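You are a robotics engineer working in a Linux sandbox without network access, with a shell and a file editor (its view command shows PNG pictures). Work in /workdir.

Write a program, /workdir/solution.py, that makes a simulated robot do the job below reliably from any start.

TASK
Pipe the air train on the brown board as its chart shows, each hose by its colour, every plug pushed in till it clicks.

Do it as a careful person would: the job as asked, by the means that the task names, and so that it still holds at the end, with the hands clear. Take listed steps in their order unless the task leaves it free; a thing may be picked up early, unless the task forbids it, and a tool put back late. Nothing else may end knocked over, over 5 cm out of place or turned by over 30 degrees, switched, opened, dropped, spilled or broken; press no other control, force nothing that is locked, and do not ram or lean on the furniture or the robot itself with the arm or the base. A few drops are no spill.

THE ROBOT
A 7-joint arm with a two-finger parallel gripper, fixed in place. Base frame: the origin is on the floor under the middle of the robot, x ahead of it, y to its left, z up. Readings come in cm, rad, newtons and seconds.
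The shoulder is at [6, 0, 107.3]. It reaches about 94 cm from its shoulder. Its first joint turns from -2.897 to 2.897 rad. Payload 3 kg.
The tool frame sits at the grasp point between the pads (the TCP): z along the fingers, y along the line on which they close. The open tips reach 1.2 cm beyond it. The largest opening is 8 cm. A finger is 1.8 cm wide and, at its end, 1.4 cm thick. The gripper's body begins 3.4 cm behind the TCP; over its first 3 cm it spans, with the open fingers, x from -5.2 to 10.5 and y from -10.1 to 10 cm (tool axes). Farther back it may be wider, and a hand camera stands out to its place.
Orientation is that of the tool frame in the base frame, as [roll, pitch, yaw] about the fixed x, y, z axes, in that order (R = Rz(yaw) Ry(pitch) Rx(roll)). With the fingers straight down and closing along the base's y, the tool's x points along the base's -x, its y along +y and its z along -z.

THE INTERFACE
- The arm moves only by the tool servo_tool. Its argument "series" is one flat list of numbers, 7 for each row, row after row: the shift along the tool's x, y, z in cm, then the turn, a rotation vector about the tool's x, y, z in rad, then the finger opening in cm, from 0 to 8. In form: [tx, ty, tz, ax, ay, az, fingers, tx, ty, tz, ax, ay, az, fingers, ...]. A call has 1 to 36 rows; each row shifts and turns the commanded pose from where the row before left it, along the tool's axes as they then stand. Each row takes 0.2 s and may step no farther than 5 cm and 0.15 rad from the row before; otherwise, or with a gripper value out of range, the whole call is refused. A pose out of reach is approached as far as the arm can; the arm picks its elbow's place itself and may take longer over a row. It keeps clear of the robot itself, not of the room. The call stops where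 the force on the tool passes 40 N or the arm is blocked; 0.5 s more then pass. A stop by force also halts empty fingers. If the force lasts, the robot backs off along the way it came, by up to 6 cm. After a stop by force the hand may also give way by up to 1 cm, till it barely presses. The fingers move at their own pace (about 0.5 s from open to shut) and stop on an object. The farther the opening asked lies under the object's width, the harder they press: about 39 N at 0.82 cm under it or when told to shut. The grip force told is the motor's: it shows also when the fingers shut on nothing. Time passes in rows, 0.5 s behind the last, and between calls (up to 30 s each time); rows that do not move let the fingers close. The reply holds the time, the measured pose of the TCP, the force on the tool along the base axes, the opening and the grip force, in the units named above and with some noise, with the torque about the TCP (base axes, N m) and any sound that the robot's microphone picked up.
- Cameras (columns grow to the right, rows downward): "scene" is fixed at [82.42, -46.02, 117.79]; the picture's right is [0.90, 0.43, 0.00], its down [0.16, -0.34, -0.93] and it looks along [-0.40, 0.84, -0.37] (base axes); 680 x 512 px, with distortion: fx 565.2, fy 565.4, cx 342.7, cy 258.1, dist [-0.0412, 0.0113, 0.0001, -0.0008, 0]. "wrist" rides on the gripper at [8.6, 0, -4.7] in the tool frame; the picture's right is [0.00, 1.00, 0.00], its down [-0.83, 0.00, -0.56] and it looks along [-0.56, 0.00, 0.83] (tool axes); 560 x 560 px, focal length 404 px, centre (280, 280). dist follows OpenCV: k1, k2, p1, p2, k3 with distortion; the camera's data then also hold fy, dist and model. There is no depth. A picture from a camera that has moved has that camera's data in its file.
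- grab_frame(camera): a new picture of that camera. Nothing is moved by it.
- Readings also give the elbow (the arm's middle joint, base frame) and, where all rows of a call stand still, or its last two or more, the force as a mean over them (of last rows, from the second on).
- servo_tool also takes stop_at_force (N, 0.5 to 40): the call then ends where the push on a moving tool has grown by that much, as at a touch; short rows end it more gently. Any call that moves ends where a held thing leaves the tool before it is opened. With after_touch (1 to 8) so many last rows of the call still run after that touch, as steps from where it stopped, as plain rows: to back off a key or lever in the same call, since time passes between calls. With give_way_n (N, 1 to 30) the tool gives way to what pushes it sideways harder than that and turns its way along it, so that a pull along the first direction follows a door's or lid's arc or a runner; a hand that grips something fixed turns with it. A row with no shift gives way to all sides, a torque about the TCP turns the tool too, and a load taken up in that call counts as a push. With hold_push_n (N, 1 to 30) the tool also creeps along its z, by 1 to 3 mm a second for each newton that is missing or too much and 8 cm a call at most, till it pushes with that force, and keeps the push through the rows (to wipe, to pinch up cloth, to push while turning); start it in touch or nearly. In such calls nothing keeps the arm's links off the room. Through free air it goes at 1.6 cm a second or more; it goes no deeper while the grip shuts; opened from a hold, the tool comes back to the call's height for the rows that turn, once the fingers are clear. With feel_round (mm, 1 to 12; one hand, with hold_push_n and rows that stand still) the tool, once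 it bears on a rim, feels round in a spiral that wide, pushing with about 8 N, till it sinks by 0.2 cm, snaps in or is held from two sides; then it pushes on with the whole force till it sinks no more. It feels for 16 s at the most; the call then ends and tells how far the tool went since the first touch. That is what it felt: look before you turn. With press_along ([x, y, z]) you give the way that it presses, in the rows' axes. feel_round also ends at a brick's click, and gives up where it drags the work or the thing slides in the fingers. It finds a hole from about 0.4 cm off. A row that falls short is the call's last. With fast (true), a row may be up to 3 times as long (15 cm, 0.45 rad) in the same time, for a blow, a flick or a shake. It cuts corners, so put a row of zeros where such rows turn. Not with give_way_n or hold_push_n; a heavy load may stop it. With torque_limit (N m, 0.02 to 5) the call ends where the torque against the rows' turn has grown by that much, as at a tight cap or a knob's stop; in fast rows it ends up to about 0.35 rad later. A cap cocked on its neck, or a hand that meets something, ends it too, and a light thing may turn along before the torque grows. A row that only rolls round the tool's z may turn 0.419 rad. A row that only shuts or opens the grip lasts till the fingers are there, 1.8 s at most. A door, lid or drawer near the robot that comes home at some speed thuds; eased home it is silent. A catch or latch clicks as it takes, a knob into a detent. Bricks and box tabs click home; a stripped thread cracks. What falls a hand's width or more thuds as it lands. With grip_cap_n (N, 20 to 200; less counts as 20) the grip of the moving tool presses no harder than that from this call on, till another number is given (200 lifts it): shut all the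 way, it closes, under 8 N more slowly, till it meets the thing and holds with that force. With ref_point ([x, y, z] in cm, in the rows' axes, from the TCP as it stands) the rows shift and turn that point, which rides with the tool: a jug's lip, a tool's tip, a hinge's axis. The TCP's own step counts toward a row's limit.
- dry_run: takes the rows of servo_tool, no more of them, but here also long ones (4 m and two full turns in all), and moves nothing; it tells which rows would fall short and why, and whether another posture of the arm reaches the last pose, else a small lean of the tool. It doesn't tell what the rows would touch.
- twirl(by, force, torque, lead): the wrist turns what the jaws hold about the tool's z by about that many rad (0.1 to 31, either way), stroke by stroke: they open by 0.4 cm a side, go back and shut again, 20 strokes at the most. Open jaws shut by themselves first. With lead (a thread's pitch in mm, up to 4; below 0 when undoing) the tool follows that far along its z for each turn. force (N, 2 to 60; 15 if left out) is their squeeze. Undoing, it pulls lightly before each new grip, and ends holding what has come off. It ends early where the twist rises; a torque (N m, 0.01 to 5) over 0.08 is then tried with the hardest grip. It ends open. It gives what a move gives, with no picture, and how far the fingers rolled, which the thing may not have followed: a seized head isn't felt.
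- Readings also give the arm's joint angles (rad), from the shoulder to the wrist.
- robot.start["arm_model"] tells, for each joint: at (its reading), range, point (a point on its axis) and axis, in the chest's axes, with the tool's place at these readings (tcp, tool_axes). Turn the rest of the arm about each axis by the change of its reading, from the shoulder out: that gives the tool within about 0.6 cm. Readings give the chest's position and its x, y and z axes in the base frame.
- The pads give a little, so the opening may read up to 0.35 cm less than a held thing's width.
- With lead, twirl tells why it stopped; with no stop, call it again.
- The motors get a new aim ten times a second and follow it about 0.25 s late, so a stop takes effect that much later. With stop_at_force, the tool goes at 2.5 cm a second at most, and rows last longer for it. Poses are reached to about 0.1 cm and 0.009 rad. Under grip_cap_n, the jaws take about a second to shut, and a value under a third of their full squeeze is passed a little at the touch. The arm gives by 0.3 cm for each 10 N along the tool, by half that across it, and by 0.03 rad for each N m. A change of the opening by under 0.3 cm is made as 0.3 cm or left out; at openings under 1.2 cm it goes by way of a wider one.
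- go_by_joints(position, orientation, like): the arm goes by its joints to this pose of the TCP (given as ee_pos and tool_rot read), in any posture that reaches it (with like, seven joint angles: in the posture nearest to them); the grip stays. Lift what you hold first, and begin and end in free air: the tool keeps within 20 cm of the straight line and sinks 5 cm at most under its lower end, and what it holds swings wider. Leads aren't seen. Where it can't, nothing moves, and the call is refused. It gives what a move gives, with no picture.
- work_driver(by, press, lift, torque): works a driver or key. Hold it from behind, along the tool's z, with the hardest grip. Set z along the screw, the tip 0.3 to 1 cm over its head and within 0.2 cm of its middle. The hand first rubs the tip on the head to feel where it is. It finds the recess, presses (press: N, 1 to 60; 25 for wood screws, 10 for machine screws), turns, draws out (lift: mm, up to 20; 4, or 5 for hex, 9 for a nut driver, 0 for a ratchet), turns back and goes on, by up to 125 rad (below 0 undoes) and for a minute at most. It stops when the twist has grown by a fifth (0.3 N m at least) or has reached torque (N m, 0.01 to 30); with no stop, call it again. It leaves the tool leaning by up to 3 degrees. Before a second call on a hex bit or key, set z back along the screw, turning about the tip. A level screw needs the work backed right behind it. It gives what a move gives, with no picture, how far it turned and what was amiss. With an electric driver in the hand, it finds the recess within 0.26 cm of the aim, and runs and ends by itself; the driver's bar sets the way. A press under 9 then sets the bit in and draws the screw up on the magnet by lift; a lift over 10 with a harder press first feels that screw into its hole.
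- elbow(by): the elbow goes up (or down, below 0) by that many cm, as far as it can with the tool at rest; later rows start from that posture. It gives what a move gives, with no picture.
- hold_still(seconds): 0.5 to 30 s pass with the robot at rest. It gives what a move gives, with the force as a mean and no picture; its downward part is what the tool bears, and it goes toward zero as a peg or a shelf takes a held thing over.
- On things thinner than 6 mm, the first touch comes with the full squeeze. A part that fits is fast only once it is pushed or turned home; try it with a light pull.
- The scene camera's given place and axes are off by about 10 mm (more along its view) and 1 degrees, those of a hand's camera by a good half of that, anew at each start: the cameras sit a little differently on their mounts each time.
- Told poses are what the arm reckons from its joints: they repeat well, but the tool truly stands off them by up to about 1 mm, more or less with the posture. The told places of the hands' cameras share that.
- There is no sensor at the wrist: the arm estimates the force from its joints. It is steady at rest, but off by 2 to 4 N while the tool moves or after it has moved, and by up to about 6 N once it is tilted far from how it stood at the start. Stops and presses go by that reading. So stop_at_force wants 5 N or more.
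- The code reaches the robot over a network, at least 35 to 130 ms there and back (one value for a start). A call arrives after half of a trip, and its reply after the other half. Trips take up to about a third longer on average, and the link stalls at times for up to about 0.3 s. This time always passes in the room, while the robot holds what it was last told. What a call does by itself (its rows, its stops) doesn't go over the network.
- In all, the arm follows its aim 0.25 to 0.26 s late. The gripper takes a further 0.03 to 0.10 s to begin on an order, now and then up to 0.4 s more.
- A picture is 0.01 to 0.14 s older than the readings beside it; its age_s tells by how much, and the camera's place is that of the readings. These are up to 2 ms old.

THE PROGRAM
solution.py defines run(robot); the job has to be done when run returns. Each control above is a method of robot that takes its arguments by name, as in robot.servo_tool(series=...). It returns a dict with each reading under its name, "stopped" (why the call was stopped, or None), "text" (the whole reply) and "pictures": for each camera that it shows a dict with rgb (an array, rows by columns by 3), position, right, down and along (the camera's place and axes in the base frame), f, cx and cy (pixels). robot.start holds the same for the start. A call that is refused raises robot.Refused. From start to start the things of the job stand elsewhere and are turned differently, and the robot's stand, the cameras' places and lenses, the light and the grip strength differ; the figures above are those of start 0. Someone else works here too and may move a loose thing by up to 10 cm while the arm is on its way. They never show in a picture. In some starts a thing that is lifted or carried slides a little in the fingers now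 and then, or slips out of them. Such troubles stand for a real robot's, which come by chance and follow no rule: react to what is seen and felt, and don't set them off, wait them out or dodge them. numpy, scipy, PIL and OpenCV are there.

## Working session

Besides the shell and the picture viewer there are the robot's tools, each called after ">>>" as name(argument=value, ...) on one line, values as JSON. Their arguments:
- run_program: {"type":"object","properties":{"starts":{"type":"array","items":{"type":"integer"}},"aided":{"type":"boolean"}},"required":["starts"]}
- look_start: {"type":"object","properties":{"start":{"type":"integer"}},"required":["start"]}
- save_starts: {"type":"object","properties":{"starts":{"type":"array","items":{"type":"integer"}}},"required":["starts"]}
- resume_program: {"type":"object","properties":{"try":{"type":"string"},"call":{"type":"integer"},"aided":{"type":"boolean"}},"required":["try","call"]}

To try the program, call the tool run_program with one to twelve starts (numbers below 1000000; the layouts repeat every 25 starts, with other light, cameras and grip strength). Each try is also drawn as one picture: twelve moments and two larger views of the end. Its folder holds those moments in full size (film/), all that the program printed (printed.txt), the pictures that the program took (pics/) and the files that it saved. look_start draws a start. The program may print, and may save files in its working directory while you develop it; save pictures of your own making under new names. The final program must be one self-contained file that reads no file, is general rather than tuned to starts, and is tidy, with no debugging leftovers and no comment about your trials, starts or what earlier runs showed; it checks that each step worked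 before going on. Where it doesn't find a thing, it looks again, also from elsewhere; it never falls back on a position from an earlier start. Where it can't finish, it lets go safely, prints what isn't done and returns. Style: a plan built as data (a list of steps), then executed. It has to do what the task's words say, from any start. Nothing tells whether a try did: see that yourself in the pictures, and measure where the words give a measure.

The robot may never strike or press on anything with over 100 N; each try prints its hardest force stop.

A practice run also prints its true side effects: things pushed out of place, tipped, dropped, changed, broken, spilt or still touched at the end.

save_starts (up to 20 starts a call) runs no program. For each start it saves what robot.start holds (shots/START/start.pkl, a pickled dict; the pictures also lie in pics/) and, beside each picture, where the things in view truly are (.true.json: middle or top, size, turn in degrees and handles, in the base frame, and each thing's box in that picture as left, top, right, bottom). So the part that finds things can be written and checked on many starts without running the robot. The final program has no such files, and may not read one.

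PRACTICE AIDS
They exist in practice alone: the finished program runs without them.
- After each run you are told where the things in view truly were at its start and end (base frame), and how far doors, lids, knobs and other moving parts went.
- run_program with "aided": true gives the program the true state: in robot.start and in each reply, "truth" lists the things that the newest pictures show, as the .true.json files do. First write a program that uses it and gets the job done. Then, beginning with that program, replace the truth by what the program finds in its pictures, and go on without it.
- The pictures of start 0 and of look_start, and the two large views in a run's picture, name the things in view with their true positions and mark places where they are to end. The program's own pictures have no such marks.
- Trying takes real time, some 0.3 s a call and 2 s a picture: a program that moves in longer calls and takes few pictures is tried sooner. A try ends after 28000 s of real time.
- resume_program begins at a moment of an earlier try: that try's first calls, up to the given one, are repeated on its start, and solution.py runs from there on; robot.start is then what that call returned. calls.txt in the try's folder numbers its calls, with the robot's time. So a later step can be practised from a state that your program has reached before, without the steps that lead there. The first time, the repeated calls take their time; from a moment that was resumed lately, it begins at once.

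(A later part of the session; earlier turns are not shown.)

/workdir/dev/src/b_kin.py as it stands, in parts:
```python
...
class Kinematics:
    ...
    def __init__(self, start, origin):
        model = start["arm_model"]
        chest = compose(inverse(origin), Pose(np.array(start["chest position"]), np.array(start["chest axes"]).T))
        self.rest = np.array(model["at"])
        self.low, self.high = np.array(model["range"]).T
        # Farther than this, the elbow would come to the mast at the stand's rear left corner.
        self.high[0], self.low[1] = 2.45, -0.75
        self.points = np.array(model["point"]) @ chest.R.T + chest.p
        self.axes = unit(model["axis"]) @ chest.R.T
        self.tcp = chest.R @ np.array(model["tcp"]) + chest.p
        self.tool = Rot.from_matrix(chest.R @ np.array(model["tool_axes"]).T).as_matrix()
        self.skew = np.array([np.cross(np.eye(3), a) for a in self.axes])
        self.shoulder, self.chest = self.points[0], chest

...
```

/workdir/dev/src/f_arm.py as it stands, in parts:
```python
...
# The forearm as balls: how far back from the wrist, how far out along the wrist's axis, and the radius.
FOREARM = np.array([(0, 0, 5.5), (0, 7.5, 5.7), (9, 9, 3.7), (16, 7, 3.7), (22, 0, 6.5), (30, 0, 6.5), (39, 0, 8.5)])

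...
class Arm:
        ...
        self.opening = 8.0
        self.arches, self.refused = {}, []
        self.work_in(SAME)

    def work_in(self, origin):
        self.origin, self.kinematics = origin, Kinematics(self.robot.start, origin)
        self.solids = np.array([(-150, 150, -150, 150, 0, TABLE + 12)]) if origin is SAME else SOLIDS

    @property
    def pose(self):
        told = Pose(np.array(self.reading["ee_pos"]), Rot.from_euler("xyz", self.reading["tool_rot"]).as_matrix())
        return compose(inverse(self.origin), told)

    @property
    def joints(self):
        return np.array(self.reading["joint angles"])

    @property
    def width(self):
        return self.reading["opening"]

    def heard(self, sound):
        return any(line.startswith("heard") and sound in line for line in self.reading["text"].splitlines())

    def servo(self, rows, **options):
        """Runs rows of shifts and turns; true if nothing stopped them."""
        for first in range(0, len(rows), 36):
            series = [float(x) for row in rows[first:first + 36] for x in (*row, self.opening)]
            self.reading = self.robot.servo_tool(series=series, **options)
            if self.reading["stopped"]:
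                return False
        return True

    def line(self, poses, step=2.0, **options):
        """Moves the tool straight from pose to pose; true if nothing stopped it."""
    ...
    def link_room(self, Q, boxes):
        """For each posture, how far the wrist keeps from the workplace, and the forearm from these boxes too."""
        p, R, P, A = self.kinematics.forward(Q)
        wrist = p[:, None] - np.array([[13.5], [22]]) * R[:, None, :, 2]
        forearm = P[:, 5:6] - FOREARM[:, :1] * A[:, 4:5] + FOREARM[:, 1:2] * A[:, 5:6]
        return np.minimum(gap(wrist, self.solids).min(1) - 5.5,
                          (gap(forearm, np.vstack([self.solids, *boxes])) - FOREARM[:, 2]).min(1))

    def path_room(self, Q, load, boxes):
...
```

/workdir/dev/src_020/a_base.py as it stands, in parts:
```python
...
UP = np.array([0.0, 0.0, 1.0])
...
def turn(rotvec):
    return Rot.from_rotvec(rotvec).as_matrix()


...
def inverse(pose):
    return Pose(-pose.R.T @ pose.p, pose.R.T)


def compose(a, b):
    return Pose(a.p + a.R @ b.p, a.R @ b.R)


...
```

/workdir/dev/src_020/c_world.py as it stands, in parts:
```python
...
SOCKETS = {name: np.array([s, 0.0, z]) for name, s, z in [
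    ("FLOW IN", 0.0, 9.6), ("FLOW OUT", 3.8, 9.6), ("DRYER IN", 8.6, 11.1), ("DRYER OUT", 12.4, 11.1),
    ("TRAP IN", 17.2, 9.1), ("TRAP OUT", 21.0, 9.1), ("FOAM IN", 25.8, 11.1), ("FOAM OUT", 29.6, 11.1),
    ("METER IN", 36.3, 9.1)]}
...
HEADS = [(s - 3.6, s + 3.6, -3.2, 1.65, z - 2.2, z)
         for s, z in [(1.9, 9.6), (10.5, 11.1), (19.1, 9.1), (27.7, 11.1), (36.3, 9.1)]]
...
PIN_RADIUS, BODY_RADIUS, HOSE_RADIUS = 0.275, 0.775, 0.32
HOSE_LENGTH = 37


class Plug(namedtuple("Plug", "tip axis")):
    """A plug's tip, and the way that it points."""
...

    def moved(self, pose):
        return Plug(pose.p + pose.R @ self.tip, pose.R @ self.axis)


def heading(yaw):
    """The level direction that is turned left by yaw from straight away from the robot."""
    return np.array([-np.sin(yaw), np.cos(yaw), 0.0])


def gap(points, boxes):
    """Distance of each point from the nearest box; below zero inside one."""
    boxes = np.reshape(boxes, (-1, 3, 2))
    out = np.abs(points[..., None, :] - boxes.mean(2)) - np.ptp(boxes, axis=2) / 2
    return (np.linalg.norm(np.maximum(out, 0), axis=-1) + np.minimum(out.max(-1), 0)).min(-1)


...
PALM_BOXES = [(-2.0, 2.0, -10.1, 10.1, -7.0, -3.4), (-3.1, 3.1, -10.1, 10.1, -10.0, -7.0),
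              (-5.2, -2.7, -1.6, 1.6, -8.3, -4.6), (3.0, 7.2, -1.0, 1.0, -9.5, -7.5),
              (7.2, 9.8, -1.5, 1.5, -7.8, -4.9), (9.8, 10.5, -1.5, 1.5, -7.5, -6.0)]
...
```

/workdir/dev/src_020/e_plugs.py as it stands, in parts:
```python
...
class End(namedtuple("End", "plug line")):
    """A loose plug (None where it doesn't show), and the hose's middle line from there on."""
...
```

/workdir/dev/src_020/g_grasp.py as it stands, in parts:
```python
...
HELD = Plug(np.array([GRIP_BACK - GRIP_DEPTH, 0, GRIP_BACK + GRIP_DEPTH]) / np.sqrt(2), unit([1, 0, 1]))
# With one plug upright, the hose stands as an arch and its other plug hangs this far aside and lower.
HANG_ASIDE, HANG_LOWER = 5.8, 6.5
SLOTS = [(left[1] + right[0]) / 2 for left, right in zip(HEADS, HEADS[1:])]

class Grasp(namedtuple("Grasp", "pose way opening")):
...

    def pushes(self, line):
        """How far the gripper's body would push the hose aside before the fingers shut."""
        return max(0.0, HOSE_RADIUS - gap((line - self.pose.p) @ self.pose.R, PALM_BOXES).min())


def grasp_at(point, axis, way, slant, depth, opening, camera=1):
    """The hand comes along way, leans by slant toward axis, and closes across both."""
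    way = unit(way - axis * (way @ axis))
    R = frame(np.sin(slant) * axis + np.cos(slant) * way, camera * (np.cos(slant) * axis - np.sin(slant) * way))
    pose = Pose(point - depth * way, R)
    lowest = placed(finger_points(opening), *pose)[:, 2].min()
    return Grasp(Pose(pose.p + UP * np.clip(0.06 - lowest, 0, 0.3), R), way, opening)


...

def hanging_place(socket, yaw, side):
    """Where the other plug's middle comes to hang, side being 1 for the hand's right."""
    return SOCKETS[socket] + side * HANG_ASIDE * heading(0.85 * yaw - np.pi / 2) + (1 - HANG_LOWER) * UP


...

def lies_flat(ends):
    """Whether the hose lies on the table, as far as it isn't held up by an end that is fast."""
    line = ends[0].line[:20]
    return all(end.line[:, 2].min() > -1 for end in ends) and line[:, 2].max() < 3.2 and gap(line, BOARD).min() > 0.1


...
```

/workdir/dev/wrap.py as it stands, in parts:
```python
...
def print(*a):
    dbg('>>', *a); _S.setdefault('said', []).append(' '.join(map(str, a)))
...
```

```bash
cd /workdir; python - <<'EOF'
def sub(f,a,b):
    s=open(f).read(); assert s.count(a)==1,(f,a,s.count(a)); open(f,'w').write(s.replace(a,b))
def cut(f,a,b,new):
    s=open(f).read(); i=s.index(a); j=s.index(b,i) if b else len(s); open(f,'w').write(s[:i]+new+s[j:])
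k='dev/src/b_kin.py'
sub(k,'''        # Farther than this, the elbow would come to the mast at the stand's rear left corner.
        self.high[0], self.low[1] = 2.45, -0.75
''','''        # Farther than this, the elbow would come to the mast behind the robot, or the hand to the forearm.
        self.high[0], self.low[1], self.low[5] = 2.45, -0.75, -0.3
''')
f='dev/src/f_arm.py'
sub(f,", (30, 0, 6.5), (39, 0, 8.5)])",", (30, 0, 6.5)])")
sub(f,'''        return np.minimum(gap(wrist, self.solids).min(1) - 5.5,
                          (gap(forearm, np.vstack([self.solids, *boxes])) - FOREARM[:, 2]).min(1))
''','''        return np.c_[gap(wrist, self.solids) - 5.5, gap(P[:, 3], self.solids) - 8.5,
                     gap(forearm, np.vstack([self.solids, *boxes])) - FOREARM[:, 2]].min(1)
''')
sub(f,"how far the wrist keeps from the workplace, and the forearm from these boxes too","how far wrist and elbow keep from the workplace, and the forearm from these boxes too")

e='dev/src/e_plugs.py'
cut(e,'''    @property
    def side(self):''','''    def moved(self, pose):
        return End''','''    @property
    def hang(self):
        """If this lying plug were held upright, where the other one would hang: to the right, ahead and up.

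        The hose tends to the shape in which it lies, and the other plug's weight bends it.
        """
        steps = np.vstack([-self.plug.axis, np.diff(self.line, axis=0)])
        bearings = np.unwrap(np.arctan2(steps[:, 1], steps[:, 0]))
        rest = leans = bearings[0] - bearings[1:]
        if len(rest) < HOSE_LENGTH - 2:
            return np.array([np.copysign(HANG_ASIDE, rest[:27][-1]), 0, -HANG_LOWER])
        lengths = np.r_[np.ones(len(rest) - 1), 2.4]
        for _ in range(100):
            moments = np.cumsum((lengths * np.sin(leans))[::-1])[::-1]
            leans = 0.7 * leans + 0.3 * (rest + np.cumsum(moments) / HOSE_STIFFNESS)
        return np.array([0.88 * lengths @ np.sin(leans), 0, lengths @ np.cos(leans) + 1.8])

''')
sub('dev/src/c_world.py','''HOSE_LENGTH = 37
''','''# A hose's length, and its bending stiffness over a plug's weight.
HOSE_LENGTH, HOSE_STIFFNESS = 37, 85.0
# With one plug upright, the hose stands as an arch, and its other plug hangs about this far aside and lower.
HANG_ASIDE, HANG_LOWER = 5.8, 6.5
''')

g='dev/src/g_grasp.py'
sub(g,'''# With one plug upright, the hose stands as an arch and its other plug hangs this far aside and lower.
HANG_ASIDE, HANG_LOWER = 5.8, 6.5
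''','')
cut(g,"    def pushes(self, line):","\n\ndef grasp_at",'''    def hose_room(self, line):
        """How far the gripper's body keeps from the hose along that line."""
        fine = np.linspace(line[:-1], line[1:], 4)
        return gap((fine - self.pose.p) @ self.pose.R, PALM_BOXES).min() - HOSE_RADIUS

    def resembles(self, other):
        shift = compose(inverse(self.pose), other.pose)
        return np.linalg.norm(shift.p) < 1.2 and Rot.from_matrix(shift.R).magnitude() < 0.25
''')
cut(g,"def hanging_place(","def lies_flat",'''def hanging_place(socket, yaw, hang):
    """Where the other plug's middle comes to hang, if the hand seats one with that heading."""
    return SOCKETS[socket] + UP + turn(0.85 * yaw * UP) @ hang


def hanging_cost(socket, other, yaw, hang):
    """How awkward it is to leave the hose's other end hanging there: best free and high before the units."""
    s, d, z = hanging_place(socket, yaw, hang)
    here, onward = SOCKETS[socket][0], np.sign(SOCKETS[other][0] - SOCKETS[socket][0])
    cost = 0.4 * max(0.0, (here - s) * onward) + 0.8 * np.clip(5.6 - z, -0.5, 2.5)
    cost += 3 * max(0.0, 4.8 - np.hypot(*hang[:2]))
    if s < HEADS[-1][1] + 1:
        left, right = sorted([s, here + 0.8 * (s - here)])
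        slot = any(left - 1 < x < right + 1 for x in SLOTS) or s < HEADS[0][0]
        return cost + max(0.0, d + 5.0) * (2.5 if slot else 1.2)
    return cost + 0.6 * max(0.0, d + 3.0)


''')
EOF
cat > tmp/a8.py <<'EOF'
exec(open('/workdir/dev/rp.py').read())
np.set_printoptions(precision=1,suppress=True,linewidth=200)
L=pickle.load(open('/workdir/tmp/layouts.pkl','rb'))
def ends(k,c): return [End(p and Plug(*p),l) for p,l in L[k][1][c]]
for k,c,i,obs in [(0,'red',-1,(-5.9,-5.5,14)),(3,'red',-1,(-6,-6.4,15)),(0,'yellow',-1,(-5.9,-6.3,15)),(3,'yellow',-1,(-6,-5.4,15)),(2,'red',1,(5.7,-7.2,-12)),(5,'red',1,(5.5,-6.8,-12)),(2,'yellow',-1,(-5.8,-6.1,15)),(3,'blue',1,(6.2,-6.6,-11)),(5,'green',1,(5.3,-6.3,-12)),(2,'green',-1,(1.5,-2.9,-21)),(0,'green',1,(6,-6.8,-15))]:
    print(k,c,obs,*[e.hang for e in ends(k,c)])
for k in sorted(L): print(k,*[c+' '+' '.join(str(e.hang[::2]) for e in ends(k,c) if e.plug) for c in ('yellow','green','blue')])
EOF
cat dev/ld2.py; python tmp/a8.py
```

```text
exec(open('/workdir/dev/ld.py').read())
def draw(v,plugs,size=None):
    im=np.ascontiguousarray(v.rgb[...,::-1]); k=1
    if size:
        c=np.clip(v.project(plugs[0].at(2.4))[0].astype(int)-size//2,0,560-size); k=400/size
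        im=cv2.resize(im[c[1]:c[1]+size,c[0]:c[0]+size],(400,400),interpolation=cv2.INTER_CUBIC)
    else: c=np.zeros(2)
    for p in plugs:
        for x in v.project(outline(p,v)[0])[0]: cv2.circle(im,tuple((((x-c+0.5)*k-0.5)*8).astype(int).tolist()),6,(255,255,0),-1,cv2.LINE_AA,3)
    return im
def truth_plugs(v,origin,colour):
    return [origin.R.T@(np.array(t['centre'])-origin.p) for t in v.truth if t['name']==colour+' hose plug']
0 red (-5.9, -5.5, 14) [ 5.9  0.  -5.1] [-6.4  0.  -4.1]
3 red (-6, -6.4, 15) [ 5.6  0.  -4.7] [-6.7  0.  -4.4]
0 yellow (-5.9, -6.3, 15) [-6.3  0.  -4.2] [ 5.9  0.  -5.2]
3 yellow (-6, -5.4, 15) [-6.2  0.  -4. ] [ 6.   0.  -5.5]
2 red (5.7, -7.2, -12) [ 5.8  0.  -4.8] [-6.6  0.  -4.1]
5 red (5.5, -6.8, -12) [ 5.6  0.  -5. ] [-6.4  0.  -4.4]
2 yellow (-5.8, -6.1, 15) [-6.2  0.  -4.4] [ 5.5  0.  -4.7]
3 blue (6.2, -6.6, -11) [ 5.8  0.  -5.1] [-6.3  0.  -4.3]
5 green (5.3, -6.3, -12) [ 6.1  0.  -5.4] [-6.1  0.  -4.4]
2 green (1.5, -2.9, -21) [  8.2   0.  -10.2] [ 0.9  0.  -3.1]
0 green (6, -6.8, -15) [-3.5  0.  -3.7] [ 4.9  0.  -2.2]
0 yellow [-6.3 -4.2] [ 5.9 -5.2] green [-3.5 -3.7] [ 4.9 -2.2] blue [ 6.3 -5.3] [-6.9 -4.8]
1 yellow [-2.2 -2.1] [ 7.5 -7.8] green [-5.9 -3.8] [ 6.5 -5.5] blue [-6.2 -4.2] [ 6.1 -5.6]
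2 yellow [-6.2 -4.4] [ 5.5 -4.7] green [  8.2 -10.2] [ 0.9 -3.1] blue [-6.4 -3.9]
3 yellow [-6.2 -4. ] [ 6.  -5.5] green [ 5.7 -5.2] [-6.2 -4.4] blue [ 5.8 -5.1] [-6.3 -4.3]
4 yellow [-5.1 -3.4] [ 6.5 -6.1] green [-1.6 -1. ] [ 4.9 -3.4] blue [ 5.9 -5.1] [-6.  -3.5]
5 yellow [-6.1 -3.8] [ 5.9 -5.3] green [ 6.1 -5.4] [-6.1 -4.4] blue [ 6.1 -5.3] [-6.  -4.5]
6 yellow [ 1. -2.] [ 8.1 -9.8] green [ 5.9 -5. ] [-6.1 -3.7] blue [-0.3 -0.7] [ 7.9 -8.7]
10 yellow [ 0.6 -2.4] [ 8.  -9.6] green [ 5.7 -5. ] [-6.3 -4.5] blue [-6.1 -4.2] [ 5.7 -5.1]
12 yellow [-6.3 -4.2] [ 5.8 -5.3] green [-5.8 -6.5] [-5.8 -6.5] blue [-2.7 -2.7] [ 3.4 -1.9]
13 yellow [ 5.8 -4.8] [-6.1 -4.3] green [-6.3 -4.1] [ 5.8 -6.5] blue [-6.9 -5.3] [ 8.7 -5.9]
```

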